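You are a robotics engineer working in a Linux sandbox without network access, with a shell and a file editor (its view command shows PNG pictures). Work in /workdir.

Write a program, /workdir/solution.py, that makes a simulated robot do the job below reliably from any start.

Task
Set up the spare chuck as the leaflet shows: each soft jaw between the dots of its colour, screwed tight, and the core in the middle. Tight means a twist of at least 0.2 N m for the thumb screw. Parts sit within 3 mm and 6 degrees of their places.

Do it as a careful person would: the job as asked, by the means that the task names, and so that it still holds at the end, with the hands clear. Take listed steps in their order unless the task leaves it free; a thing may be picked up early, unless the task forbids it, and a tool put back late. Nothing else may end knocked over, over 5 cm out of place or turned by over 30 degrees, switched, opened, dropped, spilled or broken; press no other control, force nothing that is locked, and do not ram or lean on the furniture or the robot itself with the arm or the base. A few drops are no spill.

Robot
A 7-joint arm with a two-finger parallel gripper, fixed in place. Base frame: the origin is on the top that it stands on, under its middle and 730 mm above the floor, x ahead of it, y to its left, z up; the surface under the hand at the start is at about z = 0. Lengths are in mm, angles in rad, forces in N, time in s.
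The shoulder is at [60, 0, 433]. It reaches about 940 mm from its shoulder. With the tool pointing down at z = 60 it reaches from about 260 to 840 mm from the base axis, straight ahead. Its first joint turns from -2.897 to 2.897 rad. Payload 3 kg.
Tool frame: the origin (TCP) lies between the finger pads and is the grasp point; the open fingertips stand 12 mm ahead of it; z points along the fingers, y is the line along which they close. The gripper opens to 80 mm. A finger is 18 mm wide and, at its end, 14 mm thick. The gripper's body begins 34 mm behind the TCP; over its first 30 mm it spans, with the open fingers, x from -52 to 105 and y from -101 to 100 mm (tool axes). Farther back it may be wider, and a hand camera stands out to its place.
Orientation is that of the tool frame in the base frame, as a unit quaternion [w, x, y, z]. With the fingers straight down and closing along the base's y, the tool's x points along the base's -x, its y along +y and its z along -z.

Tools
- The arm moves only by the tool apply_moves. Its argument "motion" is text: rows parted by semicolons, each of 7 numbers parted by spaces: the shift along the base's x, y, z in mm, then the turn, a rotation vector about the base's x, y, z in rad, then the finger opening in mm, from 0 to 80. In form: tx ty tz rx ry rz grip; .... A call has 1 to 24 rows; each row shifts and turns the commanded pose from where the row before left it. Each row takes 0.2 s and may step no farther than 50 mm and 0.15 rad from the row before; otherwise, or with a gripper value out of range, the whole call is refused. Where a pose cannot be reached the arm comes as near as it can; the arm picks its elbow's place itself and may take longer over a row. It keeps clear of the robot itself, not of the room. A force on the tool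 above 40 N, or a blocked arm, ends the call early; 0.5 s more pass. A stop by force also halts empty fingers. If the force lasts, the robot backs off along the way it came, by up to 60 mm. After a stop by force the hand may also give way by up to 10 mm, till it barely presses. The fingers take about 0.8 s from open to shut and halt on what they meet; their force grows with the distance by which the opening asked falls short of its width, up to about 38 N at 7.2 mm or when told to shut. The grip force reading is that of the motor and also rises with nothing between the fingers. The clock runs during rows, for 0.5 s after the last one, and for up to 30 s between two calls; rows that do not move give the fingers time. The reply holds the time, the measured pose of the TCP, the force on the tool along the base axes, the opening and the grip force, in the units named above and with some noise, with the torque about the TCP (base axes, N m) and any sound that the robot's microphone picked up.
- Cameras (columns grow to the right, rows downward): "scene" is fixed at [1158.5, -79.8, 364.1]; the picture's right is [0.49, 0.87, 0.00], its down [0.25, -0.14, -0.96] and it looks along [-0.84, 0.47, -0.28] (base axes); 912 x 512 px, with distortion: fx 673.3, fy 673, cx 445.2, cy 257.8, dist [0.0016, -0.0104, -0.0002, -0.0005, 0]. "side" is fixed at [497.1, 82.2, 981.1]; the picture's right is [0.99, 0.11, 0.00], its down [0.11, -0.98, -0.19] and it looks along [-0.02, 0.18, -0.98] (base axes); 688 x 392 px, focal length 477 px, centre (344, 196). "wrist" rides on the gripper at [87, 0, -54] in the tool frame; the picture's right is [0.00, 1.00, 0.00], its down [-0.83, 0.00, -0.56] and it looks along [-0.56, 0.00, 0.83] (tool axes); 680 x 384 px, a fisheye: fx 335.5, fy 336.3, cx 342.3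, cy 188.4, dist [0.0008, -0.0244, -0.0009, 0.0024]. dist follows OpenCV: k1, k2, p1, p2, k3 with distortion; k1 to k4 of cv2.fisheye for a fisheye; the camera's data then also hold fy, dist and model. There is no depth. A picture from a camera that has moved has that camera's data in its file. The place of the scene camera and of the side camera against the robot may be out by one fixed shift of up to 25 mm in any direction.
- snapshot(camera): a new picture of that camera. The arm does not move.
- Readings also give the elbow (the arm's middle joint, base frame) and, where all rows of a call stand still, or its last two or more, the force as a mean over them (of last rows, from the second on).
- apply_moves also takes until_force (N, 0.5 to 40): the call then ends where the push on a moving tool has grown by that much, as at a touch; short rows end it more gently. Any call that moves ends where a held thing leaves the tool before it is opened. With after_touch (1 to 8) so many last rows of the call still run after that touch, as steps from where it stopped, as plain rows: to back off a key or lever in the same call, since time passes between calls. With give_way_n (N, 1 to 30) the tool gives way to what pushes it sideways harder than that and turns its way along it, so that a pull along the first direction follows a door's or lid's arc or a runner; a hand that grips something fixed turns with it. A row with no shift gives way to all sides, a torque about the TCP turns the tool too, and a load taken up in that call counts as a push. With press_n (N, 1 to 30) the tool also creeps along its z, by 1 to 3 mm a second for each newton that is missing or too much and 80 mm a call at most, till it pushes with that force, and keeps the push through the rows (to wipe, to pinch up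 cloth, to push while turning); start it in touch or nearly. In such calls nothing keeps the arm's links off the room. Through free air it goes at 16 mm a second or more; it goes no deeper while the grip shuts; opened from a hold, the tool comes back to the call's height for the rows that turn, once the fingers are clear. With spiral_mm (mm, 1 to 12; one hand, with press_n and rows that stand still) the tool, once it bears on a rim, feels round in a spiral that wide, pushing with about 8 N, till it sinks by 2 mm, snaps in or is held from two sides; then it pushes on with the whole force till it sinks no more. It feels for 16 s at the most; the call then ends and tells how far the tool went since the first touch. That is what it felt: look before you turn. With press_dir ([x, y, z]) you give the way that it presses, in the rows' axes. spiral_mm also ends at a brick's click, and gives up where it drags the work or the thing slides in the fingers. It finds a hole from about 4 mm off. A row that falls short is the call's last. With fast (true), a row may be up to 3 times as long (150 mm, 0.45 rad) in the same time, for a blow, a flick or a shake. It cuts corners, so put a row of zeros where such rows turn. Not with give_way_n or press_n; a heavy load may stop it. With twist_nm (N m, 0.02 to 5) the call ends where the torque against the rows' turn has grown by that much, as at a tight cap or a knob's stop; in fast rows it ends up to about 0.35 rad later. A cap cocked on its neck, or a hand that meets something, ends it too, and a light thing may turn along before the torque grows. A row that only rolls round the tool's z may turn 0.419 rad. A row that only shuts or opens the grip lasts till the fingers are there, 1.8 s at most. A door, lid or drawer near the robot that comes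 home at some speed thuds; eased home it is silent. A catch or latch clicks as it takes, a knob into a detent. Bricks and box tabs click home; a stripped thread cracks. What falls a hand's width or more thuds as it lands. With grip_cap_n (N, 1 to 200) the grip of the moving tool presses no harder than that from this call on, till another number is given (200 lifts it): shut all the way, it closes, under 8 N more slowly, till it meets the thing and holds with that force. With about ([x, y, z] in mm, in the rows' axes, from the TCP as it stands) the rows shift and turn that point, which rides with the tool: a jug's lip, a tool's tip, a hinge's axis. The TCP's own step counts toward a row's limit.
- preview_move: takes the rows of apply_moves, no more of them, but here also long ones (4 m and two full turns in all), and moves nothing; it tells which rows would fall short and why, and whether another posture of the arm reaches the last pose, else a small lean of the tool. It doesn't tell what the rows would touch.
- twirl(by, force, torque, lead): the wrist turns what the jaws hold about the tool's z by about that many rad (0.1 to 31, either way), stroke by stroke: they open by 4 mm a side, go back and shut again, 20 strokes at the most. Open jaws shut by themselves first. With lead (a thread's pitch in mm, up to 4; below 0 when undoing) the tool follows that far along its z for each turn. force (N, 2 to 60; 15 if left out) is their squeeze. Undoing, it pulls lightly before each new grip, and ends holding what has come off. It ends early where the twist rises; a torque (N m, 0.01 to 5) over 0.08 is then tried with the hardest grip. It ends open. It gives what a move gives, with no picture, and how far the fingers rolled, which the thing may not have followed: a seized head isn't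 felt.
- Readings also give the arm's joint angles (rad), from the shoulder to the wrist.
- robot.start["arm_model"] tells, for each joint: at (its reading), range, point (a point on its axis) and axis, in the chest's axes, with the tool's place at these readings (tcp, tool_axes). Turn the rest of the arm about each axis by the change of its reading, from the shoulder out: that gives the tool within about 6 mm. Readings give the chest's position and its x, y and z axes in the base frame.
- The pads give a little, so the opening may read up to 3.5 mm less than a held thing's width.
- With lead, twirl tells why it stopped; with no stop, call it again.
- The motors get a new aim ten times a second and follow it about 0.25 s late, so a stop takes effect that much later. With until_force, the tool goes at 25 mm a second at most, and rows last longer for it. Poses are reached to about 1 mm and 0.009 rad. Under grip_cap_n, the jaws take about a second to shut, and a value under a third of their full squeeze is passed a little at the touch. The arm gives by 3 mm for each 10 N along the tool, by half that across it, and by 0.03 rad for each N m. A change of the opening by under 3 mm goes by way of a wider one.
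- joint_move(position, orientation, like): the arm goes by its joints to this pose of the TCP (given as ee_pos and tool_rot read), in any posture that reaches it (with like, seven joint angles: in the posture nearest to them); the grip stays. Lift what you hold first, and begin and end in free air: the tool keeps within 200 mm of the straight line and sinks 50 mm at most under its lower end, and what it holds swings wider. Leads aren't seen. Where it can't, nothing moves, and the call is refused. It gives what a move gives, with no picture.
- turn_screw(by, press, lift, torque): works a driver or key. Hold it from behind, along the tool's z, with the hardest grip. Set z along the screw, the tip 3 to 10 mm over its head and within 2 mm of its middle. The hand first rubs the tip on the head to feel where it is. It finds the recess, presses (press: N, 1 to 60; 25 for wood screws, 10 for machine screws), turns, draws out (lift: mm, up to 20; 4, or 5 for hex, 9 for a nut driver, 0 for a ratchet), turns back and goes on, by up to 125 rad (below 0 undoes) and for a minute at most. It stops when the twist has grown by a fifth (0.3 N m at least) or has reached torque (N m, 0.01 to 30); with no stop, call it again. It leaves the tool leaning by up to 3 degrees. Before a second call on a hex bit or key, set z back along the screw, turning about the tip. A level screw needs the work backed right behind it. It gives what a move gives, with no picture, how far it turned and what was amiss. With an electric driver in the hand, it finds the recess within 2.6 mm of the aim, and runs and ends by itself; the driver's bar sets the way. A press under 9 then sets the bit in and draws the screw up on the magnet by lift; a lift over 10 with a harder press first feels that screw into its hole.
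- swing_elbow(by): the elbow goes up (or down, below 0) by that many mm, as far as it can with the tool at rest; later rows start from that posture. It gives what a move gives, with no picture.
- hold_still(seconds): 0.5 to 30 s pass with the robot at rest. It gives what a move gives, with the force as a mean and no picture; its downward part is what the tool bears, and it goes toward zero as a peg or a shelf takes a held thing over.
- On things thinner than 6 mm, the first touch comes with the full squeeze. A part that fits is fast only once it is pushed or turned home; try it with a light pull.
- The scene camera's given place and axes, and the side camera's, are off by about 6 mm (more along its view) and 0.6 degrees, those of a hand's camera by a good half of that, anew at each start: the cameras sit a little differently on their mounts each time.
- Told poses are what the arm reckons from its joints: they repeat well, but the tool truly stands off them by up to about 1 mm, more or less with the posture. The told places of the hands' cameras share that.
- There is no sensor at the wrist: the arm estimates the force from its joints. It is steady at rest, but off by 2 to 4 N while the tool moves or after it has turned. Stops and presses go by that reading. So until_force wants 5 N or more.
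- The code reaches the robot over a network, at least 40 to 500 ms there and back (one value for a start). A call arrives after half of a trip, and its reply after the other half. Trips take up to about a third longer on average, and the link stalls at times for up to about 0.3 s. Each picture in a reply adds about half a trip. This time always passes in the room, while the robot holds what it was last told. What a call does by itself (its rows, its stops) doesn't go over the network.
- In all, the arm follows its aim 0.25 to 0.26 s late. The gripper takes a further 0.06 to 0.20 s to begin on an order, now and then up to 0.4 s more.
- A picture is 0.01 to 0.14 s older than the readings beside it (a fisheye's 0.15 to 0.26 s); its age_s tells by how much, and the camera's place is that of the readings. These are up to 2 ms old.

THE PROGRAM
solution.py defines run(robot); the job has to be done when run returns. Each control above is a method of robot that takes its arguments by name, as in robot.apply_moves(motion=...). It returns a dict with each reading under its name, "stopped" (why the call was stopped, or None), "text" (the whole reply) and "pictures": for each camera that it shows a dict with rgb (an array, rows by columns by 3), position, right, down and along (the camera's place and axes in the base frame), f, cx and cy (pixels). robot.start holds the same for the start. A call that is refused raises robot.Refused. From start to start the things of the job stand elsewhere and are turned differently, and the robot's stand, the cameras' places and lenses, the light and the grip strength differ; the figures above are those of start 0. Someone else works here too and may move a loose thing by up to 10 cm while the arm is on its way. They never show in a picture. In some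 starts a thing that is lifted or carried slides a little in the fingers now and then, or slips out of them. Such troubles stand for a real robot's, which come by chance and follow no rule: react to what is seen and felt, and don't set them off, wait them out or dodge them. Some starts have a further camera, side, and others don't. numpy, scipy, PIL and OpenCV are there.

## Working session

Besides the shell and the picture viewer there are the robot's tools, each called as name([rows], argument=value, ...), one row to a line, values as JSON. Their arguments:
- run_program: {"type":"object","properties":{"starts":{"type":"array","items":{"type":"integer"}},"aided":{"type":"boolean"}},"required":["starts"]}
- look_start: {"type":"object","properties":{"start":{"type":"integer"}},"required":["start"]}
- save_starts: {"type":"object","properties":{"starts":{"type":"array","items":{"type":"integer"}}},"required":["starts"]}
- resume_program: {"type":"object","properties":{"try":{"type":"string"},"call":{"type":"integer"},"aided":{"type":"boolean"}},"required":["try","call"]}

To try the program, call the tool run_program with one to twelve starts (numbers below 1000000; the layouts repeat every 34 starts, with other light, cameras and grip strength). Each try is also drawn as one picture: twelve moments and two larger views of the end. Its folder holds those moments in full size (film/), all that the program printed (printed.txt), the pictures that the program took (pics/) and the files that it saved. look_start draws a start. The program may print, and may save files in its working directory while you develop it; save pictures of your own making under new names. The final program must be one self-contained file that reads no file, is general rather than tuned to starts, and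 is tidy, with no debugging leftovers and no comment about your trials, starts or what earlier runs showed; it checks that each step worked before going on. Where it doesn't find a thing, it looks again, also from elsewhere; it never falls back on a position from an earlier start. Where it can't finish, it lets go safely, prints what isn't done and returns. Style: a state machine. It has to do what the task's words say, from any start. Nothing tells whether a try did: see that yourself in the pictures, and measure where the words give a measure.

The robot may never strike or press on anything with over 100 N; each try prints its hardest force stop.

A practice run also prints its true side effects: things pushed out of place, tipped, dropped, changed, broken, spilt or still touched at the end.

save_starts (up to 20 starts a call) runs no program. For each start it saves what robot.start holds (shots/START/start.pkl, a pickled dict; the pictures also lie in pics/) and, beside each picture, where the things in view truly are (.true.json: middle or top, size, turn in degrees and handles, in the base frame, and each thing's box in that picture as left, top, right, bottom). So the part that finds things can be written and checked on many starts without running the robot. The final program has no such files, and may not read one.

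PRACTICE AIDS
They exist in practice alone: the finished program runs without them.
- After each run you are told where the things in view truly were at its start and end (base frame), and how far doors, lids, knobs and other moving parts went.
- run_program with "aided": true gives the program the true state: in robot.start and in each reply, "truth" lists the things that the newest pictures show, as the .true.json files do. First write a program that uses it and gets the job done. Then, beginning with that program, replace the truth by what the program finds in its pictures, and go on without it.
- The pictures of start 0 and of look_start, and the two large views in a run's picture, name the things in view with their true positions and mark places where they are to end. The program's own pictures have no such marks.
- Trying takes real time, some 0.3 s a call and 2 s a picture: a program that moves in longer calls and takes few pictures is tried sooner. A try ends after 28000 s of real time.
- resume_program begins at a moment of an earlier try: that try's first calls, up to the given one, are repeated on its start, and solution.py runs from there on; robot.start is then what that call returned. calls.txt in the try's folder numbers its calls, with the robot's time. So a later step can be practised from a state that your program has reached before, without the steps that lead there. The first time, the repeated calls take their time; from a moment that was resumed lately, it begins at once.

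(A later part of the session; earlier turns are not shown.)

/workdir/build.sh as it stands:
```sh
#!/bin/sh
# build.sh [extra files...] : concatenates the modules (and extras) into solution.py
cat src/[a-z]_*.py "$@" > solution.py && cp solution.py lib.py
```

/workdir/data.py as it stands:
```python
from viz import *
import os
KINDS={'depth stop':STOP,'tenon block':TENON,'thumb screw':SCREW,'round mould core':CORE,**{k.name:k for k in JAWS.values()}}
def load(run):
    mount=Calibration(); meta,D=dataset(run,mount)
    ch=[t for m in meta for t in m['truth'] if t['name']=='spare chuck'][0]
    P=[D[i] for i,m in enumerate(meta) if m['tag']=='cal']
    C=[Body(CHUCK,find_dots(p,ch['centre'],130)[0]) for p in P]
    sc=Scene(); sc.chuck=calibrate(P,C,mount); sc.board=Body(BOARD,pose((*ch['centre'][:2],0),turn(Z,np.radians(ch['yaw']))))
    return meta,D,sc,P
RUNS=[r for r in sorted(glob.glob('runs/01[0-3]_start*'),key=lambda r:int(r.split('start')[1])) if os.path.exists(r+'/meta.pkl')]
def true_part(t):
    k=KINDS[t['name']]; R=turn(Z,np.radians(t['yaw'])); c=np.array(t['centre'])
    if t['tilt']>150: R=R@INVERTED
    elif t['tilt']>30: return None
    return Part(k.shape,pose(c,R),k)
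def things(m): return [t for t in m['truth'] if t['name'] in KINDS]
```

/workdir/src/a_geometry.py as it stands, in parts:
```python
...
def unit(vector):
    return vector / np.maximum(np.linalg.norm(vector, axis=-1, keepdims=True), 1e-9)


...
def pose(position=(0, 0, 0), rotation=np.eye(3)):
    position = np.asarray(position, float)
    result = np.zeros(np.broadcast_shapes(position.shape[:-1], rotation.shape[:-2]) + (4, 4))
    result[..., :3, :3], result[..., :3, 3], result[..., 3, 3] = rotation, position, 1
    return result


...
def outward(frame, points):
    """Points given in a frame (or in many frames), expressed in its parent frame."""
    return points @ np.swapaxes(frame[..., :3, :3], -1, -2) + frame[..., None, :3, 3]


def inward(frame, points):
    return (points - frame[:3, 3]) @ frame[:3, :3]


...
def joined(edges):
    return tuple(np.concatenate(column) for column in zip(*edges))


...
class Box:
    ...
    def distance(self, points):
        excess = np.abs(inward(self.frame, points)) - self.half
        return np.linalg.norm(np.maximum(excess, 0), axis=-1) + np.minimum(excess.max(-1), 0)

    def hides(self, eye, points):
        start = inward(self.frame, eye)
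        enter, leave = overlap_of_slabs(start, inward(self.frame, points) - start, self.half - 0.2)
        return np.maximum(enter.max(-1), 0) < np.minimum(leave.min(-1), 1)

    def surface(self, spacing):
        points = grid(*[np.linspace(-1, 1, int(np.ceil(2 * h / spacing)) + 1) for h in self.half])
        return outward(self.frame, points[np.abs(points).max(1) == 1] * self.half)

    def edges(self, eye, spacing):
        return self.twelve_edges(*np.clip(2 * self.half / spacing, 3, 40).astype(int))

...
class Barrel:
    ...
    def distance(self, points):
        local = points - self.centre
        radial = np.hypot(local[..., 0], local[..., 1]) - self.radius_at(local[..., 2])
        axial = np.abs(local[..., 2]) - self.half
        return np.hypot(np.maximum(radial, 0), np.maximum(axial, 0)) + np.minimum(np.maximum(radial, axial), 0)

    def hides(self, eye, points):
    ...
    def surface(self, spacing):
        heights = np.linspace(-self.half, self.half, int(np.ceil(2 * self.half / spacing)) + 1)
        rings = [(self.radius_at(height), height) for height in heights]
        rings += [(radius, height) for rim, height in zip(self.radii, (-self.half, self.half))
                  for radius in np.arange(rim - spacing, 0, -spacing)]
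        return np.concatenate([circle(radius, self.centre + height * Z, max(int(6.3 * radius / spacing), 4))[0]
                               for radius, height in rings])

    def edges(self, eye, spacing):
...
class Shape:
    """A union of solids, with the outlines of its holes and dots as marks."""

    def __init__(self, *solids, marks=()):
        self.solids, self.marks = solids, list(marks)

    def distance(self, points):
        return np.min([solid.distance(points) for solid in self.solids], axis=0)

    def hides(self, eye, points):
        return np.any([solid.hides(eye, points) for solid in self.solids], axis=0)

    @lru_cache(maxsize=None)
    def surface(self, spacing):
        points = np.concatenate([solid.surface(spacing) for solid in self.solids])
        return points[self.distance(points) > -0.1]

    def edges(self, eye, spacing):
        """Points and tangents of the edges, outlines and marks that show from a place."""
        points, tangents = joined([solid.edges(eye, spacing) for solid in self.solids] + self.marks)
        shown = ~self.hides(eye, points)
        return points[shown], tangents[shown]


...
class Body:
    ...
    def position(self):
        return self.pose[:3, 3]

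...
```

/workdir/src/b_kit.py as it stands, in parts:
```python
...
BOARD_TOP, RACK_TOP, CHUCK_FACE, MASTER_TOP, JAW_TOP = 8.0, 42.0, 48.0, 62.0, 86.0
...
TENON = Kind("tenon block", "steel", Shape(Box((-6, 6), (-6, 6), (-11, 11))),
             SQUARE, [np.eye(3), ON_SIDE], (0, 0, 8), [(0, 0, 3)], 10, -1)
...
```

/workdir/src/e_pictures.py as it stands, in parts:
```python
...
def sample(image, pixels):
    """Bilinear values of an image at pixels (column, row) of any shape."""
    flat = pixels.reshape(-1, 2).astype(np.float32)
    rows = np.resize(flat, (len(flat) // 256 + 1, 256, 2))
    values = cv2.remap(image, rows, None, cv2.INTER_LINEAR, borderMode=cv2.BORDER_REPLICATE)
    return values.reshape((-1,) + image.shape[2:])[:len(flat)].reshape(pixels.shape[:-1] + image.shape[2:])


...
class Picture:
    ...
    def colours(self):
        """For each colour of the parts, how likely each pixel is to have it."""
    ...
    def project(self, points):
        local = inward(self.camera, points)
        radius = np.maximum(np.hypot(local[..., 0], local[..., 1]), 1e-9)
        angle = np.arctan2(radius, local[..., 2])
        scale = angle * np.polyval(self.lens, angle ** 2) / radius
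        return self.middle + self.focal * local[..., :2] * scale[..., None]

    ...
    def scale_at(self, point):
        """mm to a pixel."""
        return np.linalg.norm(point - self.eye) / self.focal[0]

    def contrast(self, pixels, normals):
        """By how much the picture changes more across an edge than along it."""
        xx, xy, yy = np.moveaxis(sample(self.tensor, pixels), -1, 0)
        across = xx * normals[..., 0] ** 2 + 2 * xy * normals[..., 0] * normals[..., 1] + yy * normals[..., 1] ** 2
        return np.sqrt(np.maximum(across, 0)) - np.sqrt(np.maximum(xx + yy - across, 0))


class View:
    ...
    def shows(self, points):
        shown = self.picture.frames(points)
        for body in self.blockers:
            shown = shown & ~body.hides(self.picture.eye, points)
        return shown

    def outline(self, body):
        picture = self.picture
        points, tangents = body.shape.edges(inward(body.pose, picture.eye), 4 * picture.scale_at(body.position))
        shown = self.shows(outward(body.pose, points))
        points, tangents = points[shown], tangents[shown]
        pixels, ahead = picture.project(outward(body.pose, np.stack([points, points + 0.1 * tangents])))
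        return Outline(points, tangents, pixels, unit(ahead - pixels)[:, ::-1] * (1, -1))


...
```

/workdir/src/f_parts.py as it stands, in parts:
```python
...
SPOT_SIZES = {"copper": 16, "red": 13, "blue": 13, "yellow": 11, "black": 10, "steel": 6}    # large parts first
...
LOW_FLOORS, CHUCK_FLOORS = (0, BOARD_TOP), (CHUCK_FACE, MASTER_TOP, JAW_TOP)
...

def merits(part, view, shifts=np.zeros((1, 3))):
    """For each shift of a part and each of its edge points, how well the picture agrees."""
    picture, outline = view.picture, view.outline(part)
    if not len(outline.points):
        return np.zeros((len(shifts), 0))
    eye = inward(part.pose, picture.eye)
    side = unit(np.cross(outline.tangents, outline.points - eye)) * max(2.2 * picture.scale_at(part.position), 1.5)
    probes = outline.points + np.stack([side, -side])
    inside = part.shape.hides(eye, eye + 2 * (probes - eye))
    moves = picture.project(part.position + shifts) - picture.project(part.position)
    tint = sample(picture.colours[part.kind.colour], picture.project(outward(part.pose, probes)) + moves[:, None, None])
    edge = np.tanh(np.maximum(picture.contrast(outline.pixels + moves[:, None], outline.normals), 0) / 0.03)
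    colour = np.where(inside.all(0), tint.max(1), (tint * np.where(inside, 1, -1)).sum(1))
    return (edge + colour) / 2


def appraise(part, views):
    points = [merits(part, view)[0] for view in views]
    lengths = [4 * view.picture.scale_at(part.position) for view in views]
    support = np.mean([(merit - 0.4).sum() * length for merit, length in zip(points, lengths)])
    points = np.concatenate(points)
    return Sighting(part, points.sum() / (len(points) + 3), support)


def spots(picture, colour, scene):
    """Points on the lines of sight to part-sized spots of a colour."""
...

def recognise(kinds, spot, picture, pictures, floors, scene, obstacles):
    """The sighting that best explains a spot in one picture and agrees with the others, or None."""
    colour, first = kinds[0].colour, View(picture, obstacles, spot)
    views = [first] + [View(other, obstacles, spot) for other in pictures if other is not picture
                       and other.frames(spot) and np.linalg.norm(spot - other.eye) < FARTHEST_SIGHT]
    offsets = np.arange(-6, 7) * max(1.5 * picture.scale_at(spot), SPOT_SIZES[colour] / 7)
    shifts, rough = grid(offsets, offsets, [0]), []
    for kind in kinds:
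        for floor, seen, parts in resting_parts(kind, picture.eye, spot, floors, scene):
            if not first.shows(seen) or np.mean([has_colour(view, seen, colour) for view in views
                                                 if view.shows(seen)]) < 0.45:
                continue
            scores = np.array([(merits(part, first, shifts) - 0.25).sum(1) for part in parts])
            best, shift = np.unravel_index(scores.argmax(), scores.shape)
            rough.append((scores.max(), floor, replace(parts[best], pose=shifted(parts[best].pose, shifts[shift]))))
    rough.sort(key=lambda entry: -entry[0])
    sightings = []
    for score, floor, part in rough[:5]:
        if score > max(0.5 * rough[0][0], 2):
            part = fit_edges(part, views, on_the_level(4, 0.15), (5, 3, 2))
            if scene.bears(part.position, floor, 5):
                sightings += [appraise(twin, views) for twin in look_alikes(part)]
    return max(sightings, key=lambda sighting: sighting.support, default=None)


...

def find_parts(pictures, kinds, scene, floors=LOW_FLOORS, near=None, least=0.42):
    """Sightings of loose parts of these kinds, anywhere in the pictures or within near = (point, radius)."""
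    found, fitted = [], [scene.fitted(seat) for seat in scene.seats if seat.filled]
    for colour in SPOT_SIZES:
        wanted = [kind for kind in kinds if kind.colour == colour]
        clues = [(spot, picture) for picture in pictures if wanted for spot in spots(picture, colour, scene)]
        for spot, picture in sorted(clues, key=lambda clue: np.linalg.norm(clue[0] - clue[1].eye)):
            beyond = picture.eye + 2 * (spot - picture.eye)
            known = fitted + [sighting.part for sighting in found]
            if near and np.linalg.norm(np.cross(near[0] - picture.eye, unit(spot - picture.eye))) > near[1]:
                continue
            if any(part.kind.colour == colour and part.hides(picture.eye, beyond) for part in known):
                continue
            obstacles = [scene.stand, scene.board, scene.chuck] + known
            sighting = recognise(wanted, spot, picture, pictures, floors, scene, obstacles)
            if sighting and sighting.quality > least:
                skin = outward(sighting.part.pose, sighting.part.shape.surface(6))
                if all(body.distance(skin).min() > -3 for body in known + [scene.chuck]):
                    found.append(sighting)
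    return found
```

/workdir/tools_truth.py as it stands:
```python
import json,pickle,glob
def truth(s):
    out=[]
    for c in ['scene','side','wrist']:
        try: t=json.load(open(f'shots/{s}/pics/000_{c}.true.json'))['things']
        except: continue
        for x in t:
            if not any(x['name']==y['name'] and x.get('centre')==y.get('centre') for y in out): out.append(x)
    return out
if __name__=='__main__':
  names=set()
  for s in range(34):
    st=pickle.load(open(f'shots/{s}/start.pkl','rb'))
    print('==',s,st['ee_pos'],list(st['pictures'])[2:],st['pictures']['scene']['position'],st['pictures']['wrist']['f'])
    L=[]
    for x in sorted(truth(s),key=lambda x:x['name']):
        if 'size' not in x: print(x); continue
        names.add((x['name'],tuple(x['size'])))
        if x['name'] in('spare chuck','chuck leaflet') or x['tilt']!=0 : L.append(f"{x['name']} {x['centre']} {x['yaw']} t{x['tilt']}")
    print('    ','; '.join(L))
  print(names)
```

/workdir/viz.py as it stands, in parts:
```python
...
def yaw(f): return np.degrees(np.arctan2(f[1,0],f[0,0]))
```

View /workdir/pics/m.png

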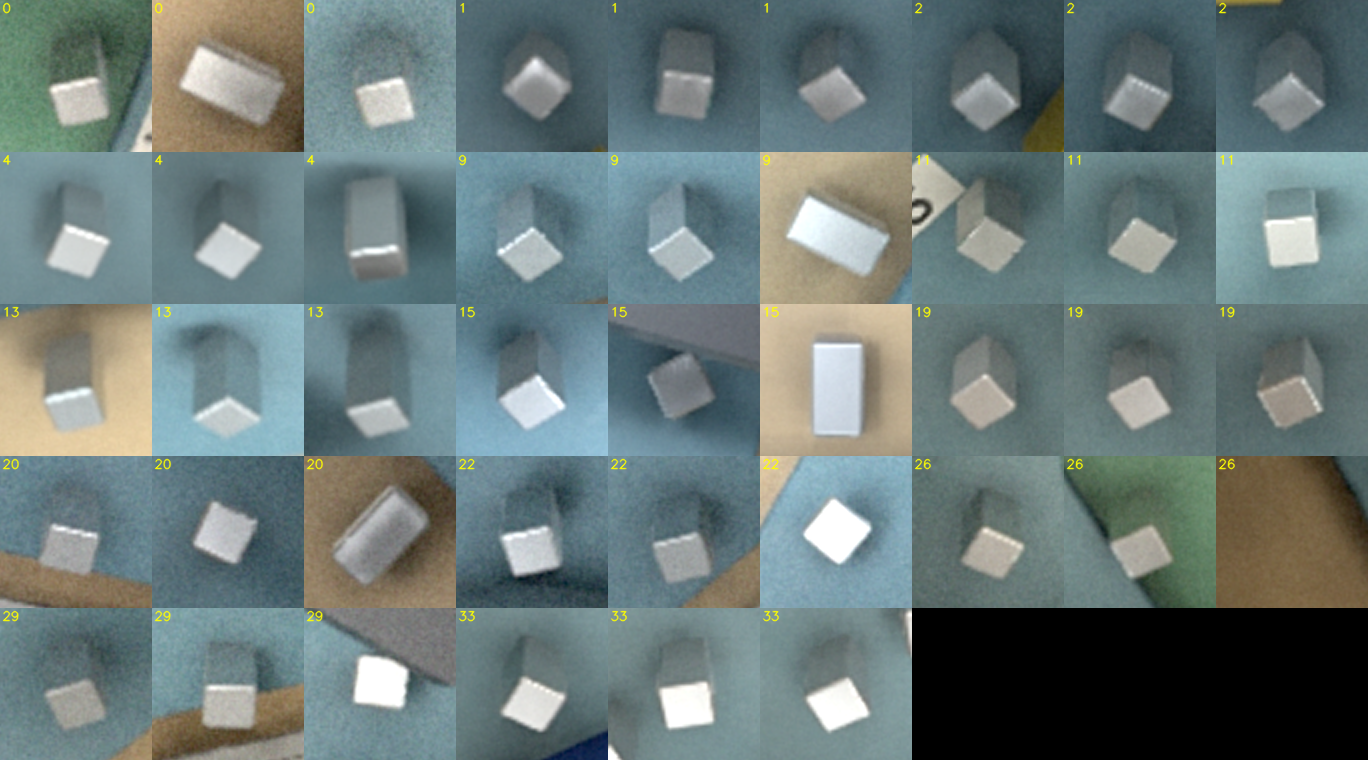

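```bash
cd /workdir && export OMP_NUM_THREADS=1 OPENBLAS_NUM_THREADS=1 && python3 - <<'E'
import re
s=open('src/f_parts.py').read()
old=s[s.index('def merits'):s.index('def appraise')]
new='''def merits(part, view, shifts=np.zeros((1, 3))):
    """For each shift of a part and each of its edge points, how well the picture agrees."""
    picture, outline = view.picture, view.outline(part)
    if not len(outline.points):
        return np.zeros((len(shifts), 0))
    eye = inward(part.pose, picture.eye)
    side = unit(np.cross(outline.tangents, outline.points - eye)) * max(2.2 * picture.scale_at(part.position), 1.5)
    probes = outline.points + np.stack([side, -side])
    inside = part.shape.hides(eye, eye + 2 * (probes - eye))
    moves = picture.project(part.position + shifts) - picture.project(part.position)
    tint = sample(picture.colours[part.kind.colour], picture.project(outward(part.pose, probes)) + moves[:, None, None])
    edge = np.tanh(np.maximum(picture.contrast(outline.pixels + moves[:, None], outline.normals), 0) / 0.03)
    within = tint.max(1) * (0.25 + 0.75 * edge)
    rim = (edge + (tint * np.where(inside, 1, -1)).sum(1)) / 2
    return np.where(inside.all(0), within, rim)


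'''
s=s.replace(old,new)
old=s[s.index('def find_parts'):]
new='''def find_parts(pictures, kinds, scene, floors=LOW_FLOORS, near=None, least=0.45):
    """Sightings of loose parts of these kinds, anywhere in the pictures or within near = (point, radius)."""
    found, fitted = [], [scene.fitted(seat) for seat in scene.seats if seat.filled]
    for colour in SPOT_SIZES:
        wanted, rivals = [kind for kind in kinds if kind.colour == colour], []
        known = fitted + [sighting.part for sighting in found]
        clues = [(spot, picture) for picture in pictures if wanted for spot in spots(picture, colour, scene)]
        for spot, picture in sorted(clues, key=lambda clue: np.linalg.norm(clue[0] - clue[1].eye)):
            if near and np.linalg.norm(np.cross(near[0] - picture.eye, unit(spot - picture.eye))) > near[1]:
                continue
            sure = known + [rival.part for rival in rivals if rival.quality > 0.62]
            if not any(part.kind.colour == colour and part.hides(picture.eye, 2 * spot - picture.eye) for part in sure):
                rivals += recognise(wanted, spot, picture, pictures, floors, scene, known)
        for rival in sorted(rivals, key=lambda rival: -rival.support):
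            skin = outward(rival.part.pose, rival.part.shape.surface(6))
            others = [scene.chuck, scene.board] + fitted + [sighting.part for sighting in found]
            depths = [-body.distance(skin[skin[:, 2] > BOARD_TOP + 2]).min() for body in others]
            if rival.quality > least and (max(depths) < 3 or is_racked(rival.part, scene) and max(depths[2:] + [0]) < 3):
                found.append(rival)
    return found


def is_racked(part, scene):
    """Whether a part stands upright in the rack's or the holder's holes."""
    return part.kind.is_round and part.pose[2, 2] > 0.95 and scene.board.distance(part.position - 15 * Z) < -2
'''
s=s.replace(old,new)
s=s.replace('''def recognise(kinds, spot, picture, pictures, floors, scene, obstacles):
    """The sighting that best explains a spot in one picture and agrees with the others, or None."""
''','''def recognise(kinds, spot, picture, pictures, floors, scene, known):
    """Sightings that explain a spot in one picture and agree with the others."""
    obstacles = [scene.stand, scene.board, scene.chuck] + known
''')
s=s.replace("    return max(sightings, key=lambda sighting: sighting.support, default=None)\n","    return sightings\n")
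open('src/f_parts.py','w').write(s)
s=open('src/e_pictures.py').read()
s=s.replace('''        shown = self.shows(outward(body.pose, points))
''','''        shown = self.shows(outward(body.pose, points))
        if body.shape is TENON.shape:       # its sides mirror what is around it
            shown &= points @ body.pose[2, :3] > 5.5
''')
open('src/e_pictures.py','w').write(s)
E
./build.sh; cat > t6.py <<'E'
from data import *
import time,sys
from multiprocessing import Pool
def one(run):
    meta,D,sc,P=load(run); out=[]; ims=[]
    idx=[i for i,m in enumerate(meta) if m['tag']=='survey']; pics=[D[i] for i in idx]
    T={(t['name'],*np.round(t['centre'][:2])):t for i in idx for t in things(meta[i])}; T=list(T.values())
    t0=time.time(); F=find_parts(pics,list(KINDS.values()),sc,least=.3); dt=time.time()-t0
    used=set()
    for f in F:
        c=[(np.linalg.norm(f.part.position[:2]-t['centre'][:2]),j) for j,t in enumerate(T) if KINDS[t['name']] is f.part.kind]
        d,j=min(c) if c else (99,0); t=T[j]; tilt=np.degrees(np.arccos(f.part.pose[2,2].clip(-1,1)))
        dy=(yaw(f.part.pose)-t['yaw']+180)%360-180
        if f.part.kind is TENON: dy=(dy+45)%90-45
        if f.part.kind.is_round or t['tilt']>30: dy=0
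        ok=d<4 and abs(tilt-t['tilt'])<10 and abs(dy)<8
        if d<12: used.add(j)
        out.append((ok,f.part.kind.name,d,dy,f.quality,f.support,tilt,inward(sc.board.pose,f.part.position)))
    return run,dt,out,[(t['name'][:5],inward(sc.board.pose,np.array(t['centre'])).round()) for j,t in enumerate(T) if j not in used]
if __name__=='__main__':
    runs=[r for r in RUNS if len(sys.argv)<2 or r.split('start')[1] in sys.argv[1:]]; A=[]
    for run,dt,out,miss in Pool(2).map(one,runs):
        print(run.split('start')[1],'%.0fs'%dt,sum(o[0] for o in out),'MISS' if miss else '',miss or '','; '.join('%.5s d%.0f y%.0f q%.2f s%.0f t%.0f %s'%(*o[1:-1],o[-1].round()) for o in out if not o[0] and (o[4]>.45 or o[2]<12))[:330]); A+=out
    for n in sorted({o[1] for o in A}):
        v=np.array([o[2:6] for o in A if o[0] and o[1]==n]).reshape(-1,4); f=[o[4] for o in A if not o[0] and o[1]==n]
        if len(v): print(n,len(v),'d',v[:,0].mean().round(2),v[:,0].max().round(1),'yaw',v[:,1].std().round(1),'q',np.sort(v[:,2])[:4],np.median(v[:,2]).round(2),'false',len(f),np.sort(f)[::-1][:4])
E
timeout 500 python3 t6.py
```

```text
0 9s 12   red s d1 y0 q0.83 s162 t180 [-248.   58.   20.]; red s d1 y-179 q0.82 s149 t90 [-247.   58.   21.]; red s d1 y1 q0.82 s147 t90 [-247.   58.   21.]; red s d1 y-179 q0.81 s137 t90 [-247.   58.   21.]; red s d1 y1 q0.81 s136 t90 [-247.   58.   21.]; red s d1 y-180 q0.76 s136 t180 [-248.   58.   20.]; red s d1 y-180 q0.83 s130 t0 [-
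1 11s 11   red s d2 y0 q0.86 s206 t180 [-235.   60.   20.]; red s d2 y-180 q0.86 s186 t90 [-236.   60.   21.]; red s d2 y0 q0.86 s186 t90 [-236.   60.   21.]; red s d2 y0 q0.85 s181 t90 [-236.   60.   21.]; red s d2 y-180 q0.84 s180 t90 [-236.   60.   21.]; red s d2 y-180 q0.79 s175 t180 [-235.   60.   20.]; red s d2 y-180 q0.85 s162 t0 [-
2 12s 11   red s d1 y-0 q0.84 s195 t180 [-235.   57.   20.]; red s d1 y0 q0.85 s174 t90 [-235.   57.   21.]; red s d1 y-180 q0.85 s174 t90 [-235.   57.   21.]; red s d1 y0 q0.82 s173 t90 [-235.   57.   21.]; red s d1 y-180 q0.82 s172 t90 [-235.   57.   21.]; red s d1 y180 q0.78 s168 t180 [-235.   57.   20.]; red s d1 y180 q0.83 s154 t0 [-2
4 9s 11   red s d1 y-180 q0.84 s175 t90 [-235.   58.   21.]; red s d1 y0 q0.84 s173 t90 [-235.   58.   21.]; red s d1 y-180 q0.85 s166 t90 [-235.   58.   21.]; red s d1 y0 q0.85 s166 t90 [-235.   58.   21.]; red s d0 y0 q0.81 s159 t180 [-235.   58.   20.]; red s d0 y-180 q0.77 s145 t180 [-235.   58.   20.]; red s d0 y-180 q0.80 s136 t0 [-
9 10s 12   red s d1 y0 q0.84 s192 t180 [-234.   59.   20.]; red s d1 y180 q0.84 s175 t90 [-234.   59.   21.]; red s d1 y-0 q0.83 s173 t90 [-234.   59.   21.]; red s d1 y180 q0.83 s171 t90 [-234.   59.   21.]; red s d1 y-0 q0.82 s169 t90 [-234.   59.   21.]; red s d1 y-180 q0.78 s167 t180 [-234.   59.   20.]; red s d1 y-180 q0.83 s158 t0 [-
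11 9s 12   red s d1 y-180 q0.85 s178 t90 [-235.   57.   21.]; red s d1 y0 q0.85 s176 t90 [-235.   57.   21.]; red s d1 y-180 q0.86 s171 t90 [-235.   57.   21.]; red s d1 y0 q0.86 s169 t90 [-235.   57.   21.]; red s d1 y0 q0.81 s167 t180 [-236.   57.   20.]; red s d1 y-180 q0.77 s149 t180 [-236.   57.   20.]; red s d1 y-180 q0.81 s141 t0 [-
13 10s 11   red s d1 y-180 q0.84 s174 t90 [-234.   58.   21.]; red s d1 y0 q0.83 s170 t90 [-234.   58.   21.]; red s d1 y-180 q0.85 s166 t90 [-234.   58.   21.]; red s d1 y0 q0.85 s164 t90 [-234.   58.   21.]; red s d0 y0 q0.78 s155 t180 [-235.   58.   20.]; red s d0 y-180 q0.74 s138 t180 [-235.   58.   20.]; red s d0 y-180 q0.77 s128 t0 [-
15 12s 10 MISS [('tenon', array([-396.,  -68.,   19.]))] red s d1 y2 q0.82 s184 t180 [-236.   72.   20.]; red s d1 y2 q0.82 s170 t90 [-236.   72.   21.]; red s d1 y-178 q0.82 s169 t90 [-236.   72.   21.]; red s d1 y2 q0.80 s163 t90 [-236.   72.   21.]; red s d1 y-178 q0.76 s158 t180 [-236.   72.   20.]; red s d1 y-178 q0.78 s151 t90 [-236.   72.   21.]; red s d1 y-178 q0.81 s150 t0 [-
19 9s 11   red s d0 y-0 q0.84 s150 t180 [-220.   56.   20.]; red s d0 y-180 q0.84 s140 t90 [-220.   56.   21.]; red s d0 y0 q0.84 s140 t90 [-220.   56.   21.]; red s d0 y0 q0.83 s136 t90 [-220.   56.   21.]; red s d0 y-180 q0.82 s133 t90 [-220.   56.   21.]; red s d0 y180 q0.78 s130 t180 [-220.   56.   20.]; red s d0 y180 q0.83 s121 t0 [-2
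20 9s 11   red s d0 y-0 q0.83 s172 t180 [-235.   58.   20.]; red s d0 y180 q0.84 s169 t90 [-235.   58.   21.]; red s d0 y-0 q0.83 s166 t90 [-235.   58.   21.]; red s d0 y180 q0.84 s158 t90 [-235.   58.   21.]; red s d0 y-0 q0.84 s158 t90 [-235.   58.   21.]; red s d0 y180 q0.76 s145 t180 [-235.   58.   20.]; red s d0 y180 q0.81 s139 t0 [-2
22 10s 11   red s d1 y0 q0.80 s102 t180 [-235.   59.   20.]; red s d0 y0 q0.81 s99 t90 [-235.   58.   21.]; red s d0 y-180 q0.81 s99 t90 [-235.   58.   21.]; red s d0 y-180 q0.81 s98 t90 [-235.   58.   21.]; red s d0 y0 q0.82 s98 t90 [-235.   58.   21.]; red s d1 y-180 q0.75 s89 t180 [-235.   59.   20.]; red s d1 y-180 q0.79 s84 t0 [-235.  
26 10s 11   red s d1 y0 q0.85 s171 t90 [-228.   69.   21.]; red s d1 y-180 q0.85 s170 t90 [-228.   69.   21.]; red s d1 y-180 q0.86 s164 t90 [-228.   69.   21.]; red s d1 y0 q0.86 s162 t90 [-228.   69.   21.]; red s d1 y-0 q0.81 s154 t180 [-228.   69.   20.]; red s d1 y180 q0.77 s138 t180 [-228.   69.   20.]; red s d1 y180 q0.81 s131 t0 [-2
29 9s 11   red s d1 y0 q0.83 s192 t180 [-236.   58.   20.]; red s d1 y-0 q0.85 s184 t90 [-235.   58.   21.]; red s d1 y180 q0.85 s183 t90 [-235.   58.   21.]; red s d1 y180 q0.85 s183 t90 [-235.   58.   21.]; red s d1 y-0 q0.84 s179 t90 [-235.   58.   21.]; red s d1 y-180 q0.78 s168 t180 [-236.   58.   20.]; red s d1 y-180 q0.83 s158 t0 [-
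33 7s 11   red s d1 y180 q0.87 s183 t90 [-234.   58.   21.]; red s d1 y-0 q0.86 s181 t90 [-234.   58.   21.]; red s d1 y-0 q0.82 s175 t180 [-234.   58.   20.]; red s d1 y180 q0.87 s171 t90 [-234.   58.   21.]; red s d1 y-0 q0.86 s170 t90 [-234.   58.   21.]; red s d1 y180 q0.78 s157 t180 [-234.   58.   20.]; red s d1 y180 q0.83 s147 t0 [-2
blue soft jaw 14 d 0.98 2.1 yaw 0.4 q [0.88 0.9  0.9  0.9 ] 0.92 false 98 [0.88 0.88 0.86 0.86]
core 14 d 1.05 1.8 yaw 0.0 q [0.75 0.77 0.79 0.79] 0.8 false 0 []
depth stop 14 d 1.01 1.9 yaw 0.0 q [0.74 0.75 0.76 0.76] 0.8 false 0 []
red soft jaw 14 d 0.84 2.0 yaw 0.4 q [0.89 0.9  0.93 0.93] 0.94 false 98 [0.87 0.87 0.86 0.86]
tenon block 44 d 1.25 3.9 yaw 2.7 q [0.59 0.63 0.66 0.68] 0.77 false 518 [0.71 0.61 0.61 0.6 ]
thumb screw 42 d 1.02 2.3 yaw 0.0 q [0.66 0.68 0.7  0.71] 0.79 false 3 [0.32 0.31 0.31]
yellow soft jaw 14 d 0.86 2.2 yaw 0.5 q [0.74 0.88 0.89 0.9 ] 0.93 false 109 [0.94 0.93 0.91 0.9 ]
```

```bash
cd /workdir && export OMP_NUM_THREADS=1 OPENBLAS_NUM_THREADS=1 && python3 - <<'E'
s=open('src/f_parts.py').read()
old=s[s.index('            skin = outward(rival'):]
new='''            others = [scene.chuck, scene.board] + fitted + [sighting.part for sighting in found]
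            inside = outward(rival.part.pose, np.array(rival.part.kind.holds))
            if rival.quality > least and all(body.distance(inside).min() > 4 for body in others):
                found.append(rival)
    return found
'''
s=s.replace(old,new)
open('src/f_parts.py','w').write(s)
E
./build.sh; timeout 500 python3 t6.py
```

```text
0 8s 11   tenon d418 y-29 q0.46 s6 t90 [184. 210.   6.]
1 8s 10   yello d3 y0 q0.90 s205 t90 [-301.   60.   21.]; tenon d143 y11 q0.57 s13 t0 [ -39. -115.   19.]; tenon d181 y11 q0.59 s13 t0 [  22. -115.   19.]; tenon d201 y26 q0.55 s8 t90 [  46. -117.   14.]
2 10s 11   tenon d290 y-41 q0.60 s15 t0 [ -23. -117.   19.]; tenon d277 y-40 q0.60 s13 t90 [ -38. -117.   14.]; tenon d332 y-41 q0.61 s12 t0 [  22. -116.   19.]; tenon d316 y-41 q0.50 s8 t90 [   6. -117.   14.]; tenon d349 y-24 q0.52 s7 t0 [  40. -117.   19.]; tenon d195 y1 q0.45 s5 t90 [-200.  209.    6.]
4 8s 9   red s d1 y-180 q0.84 s175 t90 [-235.   58.   21.]; yello d1 y1 q0.80 s164 t90 [-371.   42.   21.]; tenon d179 y-27 q0.45 s6 t90 [-201.  210.    6.]
9 8s 11   tenon d71 y-44 q0.47 s7 t90 [-202.  216.    6.]; tenon d371 y-27 q0.48 s6 t90 [200. 211.   6.]; tenon d252 y-25 q0.46 s4 t90 [  39. -115.   14.]
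11 7s 9   red s d1 y-180 q0.85 s178 t90 [-235.   57.   21.]; yello d1 y180 q0.79 s153 t90 [-391.   59.   21.]; tenon d94 y-10 q0.55 s11 t90 [  37. -116.   14.]; tenon d233 y-26 q0.48 s8 t90 [-200.  209.    6.]; tenon d62 y-8 q0.49 s7 t90 [   3. -116.   14.]; tenon d240 y-44 q0.47 s5 t90 [-172.  221.    6.]; tenon d412 y-24 q0.47 s4 t90 [2
13 8s 10   red s d1 y-180 q0.84 s174 t90 [-234.   58.   21.]; tenon d469 y-10 q0.46 s7 t90 [135. 216.   6.]
15 9s 10 MISS [('tenon', array([-396.,  -68.,   19.]))] tenon d139 y0 q0.51 s8 t90 [ -15. -119.   14.]; tenon d119 y0 q0.50 s7 t90 [ -37. -116.   14.]; tenon d190 y0 q0.50 s6 t90 [  37. -118.   14.]; tenon d166 y0 q0.46 s4 t90 [  12. -118.   14.]
19 6s 10   yello d0 y1 q0.91 s151 t90 [-377.   61.   21.]; tenon d82 y37 q0.59 s11 t90 [ -38. -117.   14.]; tenon d159 y-43 q0.48 s6 t0 [  39. -115.   19.]; tenon d8 y1 q0.33 s-3 t90 [ 35. 123.  14.]
20 7s 10   yello d0 y0 q0.89 s167 t90 [-311.   75.   21.]; depth d4 y0 q0.55 s19 t0 [ 122. -180.   20.]; tenon d194 y0 q0.50 s8 t0 [  40. -116.   19.]; tenon d170 y0 q0.45 s5 t0 [  15. -115.   19.]
22 8s 11   tenon d108 y-31 q0.53 s10 t90 [ -37. -114.   14.]; tenon d163 y-25 q0.51 s6 t90 [  38. -116.   14.]
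26 9s 10   red s d1 y0 q0.85 s171 t90 [-228.   69.   21.]; tenon d369 y36 q0.54 s12 t90 [-198.  209.    6.]; tenon d41 y5 q0.52 s7 t90 [ -38. -116.   14.]; tenon d79 y3 q0.50 s6 t90 [   5. -116.   14.]
29 9s 11   tenon d282 y-24 q0.52 s8 t90 [ -39. -115.   14.]; tenon d53 y24 q0.47 s8 t90 [-200.  210.    6.]; tenon d319 y2 q0.47 s5 t90 [204. 214.   6.]
33 7s 10   yello d1 y-179 q0.90 s203 t90 [-320.   43.   21.]; tenon d232 y-31 q0.48 s6 t90 [  39. -116.   14.]; tenon d219 y-31 q0.46 s5 t0 [  20. -116.   19.]; tenon d185 y-30 q0.46 s5 t0 [ -37. -116.   19.]; tenon d368 y-32 q0.46 s4 t90 [201. 209.   6.]
blue soft jaw 14 d 0.98 2.1 yaw 0.4 q [0.88 0.9  0.9  0.9 ] 0.92 false 0 []
core 14 d 1.05 1.8 yaw 0.0 q [0.75 0.77 0.79 0.79] 0.8 false 0 []
depth stop 14 d 1.01 1.9 yaw 0.0 q [0.74 0.75 0.76 0.76] 0.8 false 1 [0.55]
red soft jaw 10 d 0.92 2.0 yaw 0.5 q [0.89 0.93 0.94 0.95] 0.95 false 4 [0.85 0.85 0.84 0.84]
tenon block 41 d 1.15 2.5 yaw 2.8 q [0.59 0.63 0.66 0.68] 0.77 false 281 [0.61 0.6  0.6  0.59]
thumb screw 42 d 1.02 2.3 yaw 0.0 q [0.66 0.68 0.7  0.71] 0.79 false 3 [0.32 0.31 0.31]
yellow soft jaw 8 d 0.86 1.6 yaw 0.4 q [0.89 0.9  0.91 0.91] 0.92 false 6 [0.91 0.9  0.9  0.89]
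```

```bash
cd /workdir && export OMP_NUM_THREADS=1 OPENBLAS_NUM_THREADS=1 && python3 - <<'E'
s=open('src/a_geometry.py').read()
s=s.replace('''    """A union of solids, with the outlines of its holes and dots as marks."""''','''    """A union of solids, with the level outlines of its holes and dots as marks."""''')
s=s.replace('''        points, tangents = joined([solid.edges(eye, spacing) for solid in self.solids] + self.marks)
''','''        marks = [mark for mark in self.marks if abs(unit(eye - mark[0][0])[2]) > 0.35]
        points, tangents = joined([solid.edges(eye, spacing) for solid in self.solids] + marks)
''')
open('src/a_geometry.py','w').write(s)
s=open('src/f_parts.py').read()
old=s[s.index('    tint = sample(picture.colours[part.kind.colour]'):s.index('def appraise')]
new='''    pixels, colour = picture.project(outward(part.pose, probes)) + moves[:, None, None], part.kind.colour
    tint = np.where(inside, sample(picture.colours[colour], pixels),
                    -sample(picture.colours["grey" if colour == "steel" else colour], pixels))
    edge = np.tanh(np.maximum(picture.contrast(outline.pixels + moves[:, None], outline.normals), 0) / 0.03)
    return np.where(inside.all(0), tint.max(1) * (0.25 + 0.75 * edge), (edge + tint.sum(1)) / 2)


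'''
s=s.replace(old,new)
s=s.replace('''            inside = outward(rival.part.pose, np.array(rival.part.kind.holds))
            if rival.quality > least and all(body.distance(inside).min() > 4 for body in others):
''','''            inside = outward(rival.part.pose, np.array(rival.part.kind.holds))
            if rival.quality > least and all(body.distance(inside).min() > 4 for body in others) and all(
                    rival.part.distance(body.position) > 2 for body in others):
''')
open('src/f_parts.py','w').write(s)
E
./build.sh; timeout 500 python3 t6.py
```

```text
0 10s 11   tenon d418 y-29 q0.46 s6 t90 [184. 210.   6.]
1 10s 11   tenon d143 y11 q0.57 s13 t0 [ -39. -115.   19.]; tenon d177 y26 q0.56 s12 t0 [  18. -114.   19.]; tenon d201 y26 q0.55 s8 t90 [  46. -117.   14.]
2 11s 11   tenon d290 y-41 q0.60 s15 t0 [ -23. -117.   19.]; tenon d277 y-40 q0.60 s13 t90 [ -38. -117.   14.]; tenon d332 y-41 q0.61 s12 t0 [  22. -116.   19.]; tenon d316 y-41 q0.50 s8 t90 [   6. -117.   14.]; tenon d349 y-24 q0.52 s7 t0 [  40. -117.   19.]
4 9s 11   tenon d179 y-27 q0.45 s6 t90 [-201.  210.    6.]
9 10s 11   tenon d371 y-27 q0.48 s6 t90 [200. 211.   6.]; tenon d252 y-25 q0.46 s4 t90 [  39. -115.   14.]
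11 9s 11   tenon d94 y-10 q0.55 s11 t90 [  37. -116.   14.]; tenon d233 y-26 q0.48 s8 t90 [-200.  209.    6.]; tenon d62 y-8 q0.49 s7 t90 [   3. -116.   14.]; tenon d240 y-44 q0.47 s5 t90 [-172.  221.    6.]; tenon d412 y-24 q0.47 s4 t90 [205. 214.   6.]
13 10s 11   tenon d469 y-10 q0.46 s7 t90 [135. 216.   6.]
15 11s 10 MISS [('tenon', array([-396.,  -68.,   19.]))] tenon d139 y0 q0.51 s8 t90 [ -15. -119.   14.]; tenon d119 y0 q0.50 s7 t90 [ -37. -116.   14.]; tenon d150 y2 q0.47 s6 t90 [-185.  227.    6.]; tenon d190 y0 q0.50 s6 t90 [  37. -118.   14.]; tenon d166 y0 q0.46 s4 t90 [  12. -118.   14.]
19 8s 11   tenon d82 y37 q0.59 s11 t90 [ -38. -117.   14.]; tenon d159 y-43 q0.48 s6 t0 [  39. -115.   19.]
20 8s 11   tenon d194 y0 q0.50 s8 t0 [  40. -116.   19.]; tenon d170 y0 q0.45 s5 t0 [  15. -115.   19.]
22 8s 11   tenon d108 y-31 q0.53 s10 t90 [ -37. -114.   14.]; tenon d163 y-25 q0.51 s6 t90 [  38. -116.   14.]
26 10s 11   tenon d369 y36 q0.49 s9 t90 [-198.  209.    6.]; tenon d41 y5 q0.52 s7 t90 [ -38. -116.   14.]; tenon d79 y3 q0.50 s6 t90 [   5. -116.   14.]
29 10s 11   tenon d282 y-24 q0.52 s8 t90 [ -39. -115.   14.]; tenon d53 y24 q0.47 s8 t90 [-200.  210.    6.]
33 8s 11   tenon d232 y-31 q0.48 s6 t90 [  39. -116.   14.]; tenon d219 y-31 q0.46 s5 t0 [  20. -116.   19.]; tenon d185 y-30 q0.46 s5 t0 [ -37. -116.   19.]; tenon d368 y-32 q0.46 s4 t90 [201. 209.   6.]
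blue soft jaw 14 d 0.98 2.1 yaw 0.4 q [0.88 0.9  0.9  0.9 ] 0.92 false 0 []
core 14 d 1.05 1.8 yaw 0.0 q [0.75 0.77 0.79 0.79] 0.8 false 0 []
depth stop 14 d 1.01 1.9 yaw 0.0 q [0.74 0.75 0.76 0.76] 0.8 false 0 []
red soft jaw 14 d 0.84 2.0 yaw 0.4 q [0.89 0.9  0.93 0.93] 0.94 false 0 []
tenon block 41 d 1.15 2.5 yaw 2.8 q [0.58 0.62 0.66 0.66] 0.77 false 267 [0.61 0.6  0.6  0.59]
thumb screw 42 d 1.02 2.3 yaw 0.0 q [0.66 0.68 0.7  0.71] 0.79 false 3 [0.32 0.31 0.31]
yellow soft jaw 14 d 0.86 2.2 yaw 0.5 q [0.74 0.88 0.89 0.9 ] 0.93 false 0 []
```

```bash
cd /workdir && ls runs runs/008* | head -60; cat exlib.py | head -80
```

```text
runs:
003_start0
004_start0
005_start0
006_start0
007_start0
007_start3
007_start5
007_start9
008_start0
009_start0
010_start0
010_start15
011_start1
011_start11
011_start13
011_start19
011_start2
011_start20
011_start22
011_start26
011_start29
011_start33
011_start4
011_start9

runs/008_start0:
calls.txt
film
film.png
log.txt
printed.txt
solution.py
import numpy as np, pickle
from scipy.spatial.transform import Rotation as Rot
np.set_printoptions(precision=2,suppress=True,linewidth=200)
def q2R(q): return Rot.from_quat([q[1],q[2],q[3],q[0]]).as_matrix()
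def toolR(yaw,pitch=0):
    R0=np.array([[-1,0,0],[0,1,0],[0,0,-1.]])
    return Rot.from_euler('z',yaw).as_matrix()@R0@Rot.from_euler('y',pitch).as_matrix()
class A:
    def __init__(s,r): s.r=r; s.up(r.start); s.g=80 if r.start['width']>70 else 0; s.n=0
    def up(s,o,tag=None):
        s.last=o; s.p=np.array(o['ee_pos']); s.R=q2R(o['tool_rot'])
        if tag is not None:
            ex={k:v for k,v in o.items() if k not in ('text','time','ee_pos','tool_rot','force','torque','width','grasp_force','joint angles','elbow','chest position','chest axes','truth','pictures',"joints allow a turn about the tool's z of") and v is not None}
            print(tag,o['time'],s.p,'F',o['force'],'T',o['torque'],'w',o['width'],o['grasp_force'],ex)
        return o
    def rows(s,rows,tag='',**k):
        rows=[' '.join('%.5f'%v for v in r) for r in rows]
        for i in range(0,len(rows),24):
            o=s.up(s.r.apply_moves(motion=';'.join(rows[i:i+24]),**k),tag)
            if o['stopped']: break
        return o
    def go(s,p,R=None,step=45,tag=None,**k):
        if R is None: R=s.R
        p=np.array(p,float); rv=Rot.from_matrix(R@s.R.T).as_rotvec(); d=p-s.p
        n=int(max(np.linalg.norm(d)/step,np.linalg.norm(rv)/0.14))+1
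        return s.rows([list(d/n)+list(rv/n)+[s.g]]*n,tag=tag,**k)
    def fine(s,p,R,tag='fine'):
        s.go(p,R); s.go(p,R); s.go(p,R,tag=tag)
    def grip(s,g,**k):
        s.g=g; return s.rows([[0]*6+[g]],tag='grip',**k)
    def snap(s,cam='wrist'):
        o=s.r.snapshot(camera=cam); o['last']=s.last; pickle.dump(o,open(f'snap{s.n}.pkl','wb')); s.n+=1; return o
    def look(s,t,d,yaw,pitch):
        R=toolR(yaw,pitch); along=R@np.array([-.56,0,.83])
        s.go(np.array(t)-d*along-R@np.array([87,0,-54.]),R); s.r.hold_still(seconds=.5); s.snap()
    def truth(s,name):
        o=s.snap()
        for t in o.get('truth',[]):
            if name in t['name']: print('   TRUTH',t['name'],t['centre'],t['yaw'],t['tilt'],t['foot_top_z'])
    def still(s,n=2,tag='still',**k): return s.rows([[0]*6+[s.g]]*n,tag=tag,**k)
```

```bash
cd /workdir && python3 - <<'E'
from tools_truth import *
import numpy as np
names={}
for s in range(34):
    T=truth(s); ch=[t for t in T if t['name']=='spare chuck']
    if not ch: print(s,'no chuck'); continue
    ch=ch[0]; a=np.radians(ch['yaw']); R=np.array([[np.cos(a),np.sin(a)],[-np.sin(a),np.cos(a)]])
    for t in T:
        if 'centre' in t: names.setdefault(t['name'],[]).append([*(R@(np.array(t['centre'][:2])-ch['centre'][:2])),t['centre'][2],*t['size'],(t['yaw']-ch['yaw']+180)%360-180])
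    print(s,round(np.hypot(ch['centre'][0]-60,ch['centre'][1])),len(T),end='; ')
np.set_printoptions(precision=0,suppress=True)
print()
for n,v in names.items(): v=np.array(v); print(n,len(v),v.min(0),v.max(0))
st=pickle.load(open('shots/0/start.pkl','rb')); print(st['arm_model']['range'])
E
```

```text
0 502 13; 1 488 13; 2 no chuck
3 502 13; 4 502 13; 5 502 13; 6 502 14; 7 no chuck
8 502 14; 9 502 13; 10 502 13; 11 502 14; 12 519 14; 13 502 13; 14 502 13; 15 502 14; 16 502 12; 17 no chuck
18 502 12; 19 379 13; 20 no chuck
21 488 13; 22 518 13; 23 488 13; Traceback (most recent call last):
  File "<stdin>", line 9, in <module>
KeyError: 'size'
```

```bash
cd /workdir && sed -n '/^def run/,$p' runs/009_start0/solution.py | head -60; tail -45 runs/009_start0/log.txt runs/009_start0/printed.txt 2>/dev/null| cut -c1-190 | tail -42
```

```text
def run(robot):
    a=A(robot); a.g=40; f=open('log.txt','w')
    def log(*x): print(*x,file=f,flush=True)
    def roll(v,n,dz=0,**k):
        o=a.rows([[0,0,dz,0,0,-v,a.g]]*n,tag=None,**k); log('roll',v,n,o['time'],a.p,'q7',o['joint angles'][6],'q3',o['joint angles'][2],'F',o['force'],'T',o['torque'],o['width'],o.get('heard'),(o['stopped'] or '')[:50]); return o
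    def grip(g,**k):
        a.g=g; o=a.rows([[0]*6+[g]],tag=None,**k); log('grip',a.p,o['force'],o['torque'],o['width'],o['grasp_force'])
    def tr():
        for t in a.snap()['truth']:
            if t['name']=='spare chuck' or (t['name']=='thumb screw' and t['centre'][2]>60): log('   ',t['name'],t['centre'],t['yaw'],t['foot_top_z'])
    grip(40); q7=a.last['joint angles'][6]; log(q7)
    roll(-(q7+3.2)/14,14)
    for k in range(9):
        grip(0,grip_cap_n=20)
        o=roll(.4,12,twist_nm=.25)
        q=o['joint angles'][6]
        if o['stopped']: break
        grip(36); tr(); a.go(a.p-[0,0,.95]); roll(-(q+3.2)/14,14)
    tr(); grip(36); roll(-.3,3); grip(0,grip_cap_n=200)
    for i in range(14): roll(.008,1)
    tr()
    for i in range(8): roll(.03,1)
    tr(); grip(40); tr()
```

```bash
cd /workdir && python3 - <<'E'
from tools_truth import *
import numpy as np
names={}
for s in range(34):
    T=truth(s); ch=[t for t in T if t['name']=='spare chuck']
    if not ch: print(s,'-',end='; '); continue
    ch=ch[0]; a=np.radians(ch['yaw']); R=np.array([[np.cos(a),np.sin(a)],[-np.sin(a),np.cos(a)]])
    for t in T:
        if 'size' in t: names.setdefault(t['name'],[]).append([*(R@(np.array(t['centre'][:2])-ch['centre'][:2])),t['centre'][2],*t['size'],(t['yaw']-ch['yaw']+180)%360-180])
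    print(s,round(np.hypot(ch['centre'][0]-60,ch['centre'][1])),end='; ')
np.set_printoptions(precision=0,suppress=True)
print()
for n,v in names.items(): v=np.array(v); print(n,len(v),v.min(0),v.max(0))
st=pickle.load(open('shots/0/start.pkl','rb')); print(st['arm_model']['range'])
print([t for t in truth(24) if 'size' not in t][:2])
E
```

```text
0 502; 1 488; 2 -; 3 502; 4 502; 5 502; 6 502; 7 -; 8 502; 9 502; 10 502; 11 502; 12 519; 13 502; 14 502; 15 502; 16 502; 17 -; 18 502; 19 379; 20 -; 21 488; 22 518; 23 488; 24 379; 25 379; 26 502; 27 502; 28 488; 29 502; 30 444; 31 544; 32 -; 33 544; 
depth stop 29 [-133. -120.   28.   25.   25.   40. -178.] [393. 174.  28.  25.  25.  40. 168.]
tenon block 87 [-397. -153.    6.   12.   12.   22. -176.] [148. 177.  19.  12.  12.  22. 171.]
red soft jaw 29 [-255.   39.   20.   54.   26.   24. -156.] [-215.   77.   20.   54.   26.   24.  128.]
yellow soft jaw 29 [-398.   40.   20.   54.   26.   24. -165.] [-289.   73.   20.   54.   26.   24.  173.]
blue soft jaw 29 [-177.   41.   20.   54.   26.   24. -156.] [-127.   76.   20.   54.   26.   24.  106.]
round mould core 29 [ 251.   60.   35.   43.   43.   53. -162.] [285.  99.  35.  43.  43.  53. 134.]
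thumb screw 87 [  87. -174.    9.   25.   25.   48. -178.] [380. -22.  33.  25.  25.  48. 173.]
spare chuck 29 [  0.   0.  35. 152. 152.  54.   0.] [  0.   0.  35. 152. 152.  54.   0.]
chuck kit board 26 [ -1.  30.  21. 840. 320.  42.   0.] [  0.  30.  21. 840. 320.  42.   0.]
chuck leaflet 10 [-21. 302. 133. 420. 193. 265.  -1.] [ 20. 313. 133. 420. 193. 265.   0.]
[[-2.86234, 2.86234], [-1.72788, 1.72788], [-2.86234, 2.86234], [0.10472, 3.03687], [-2.86234, 2.86234], [-0.57596, 3.12414], [-3.64774, 2.07694]]
[{'name': 'lens cloth', 'centre': [128.0, -428.0, 20.0], 'corners': [[39.0, -324.0, 14.0], [8.0, -363.0, 8.0], [188.0, -506.0, 30.0], [212.0, -470.0, 1.0]], 'top_z': 56.0, 'own_corners': [[212.0, -470.0, 1.0], [120.0, -445.0, 1.0], [23.0, -340.0, 1.0], [145.0, -395.0, 31.0]], 'lies_open': 0.16, 'box': [455, 176, 559, 210]}]
```

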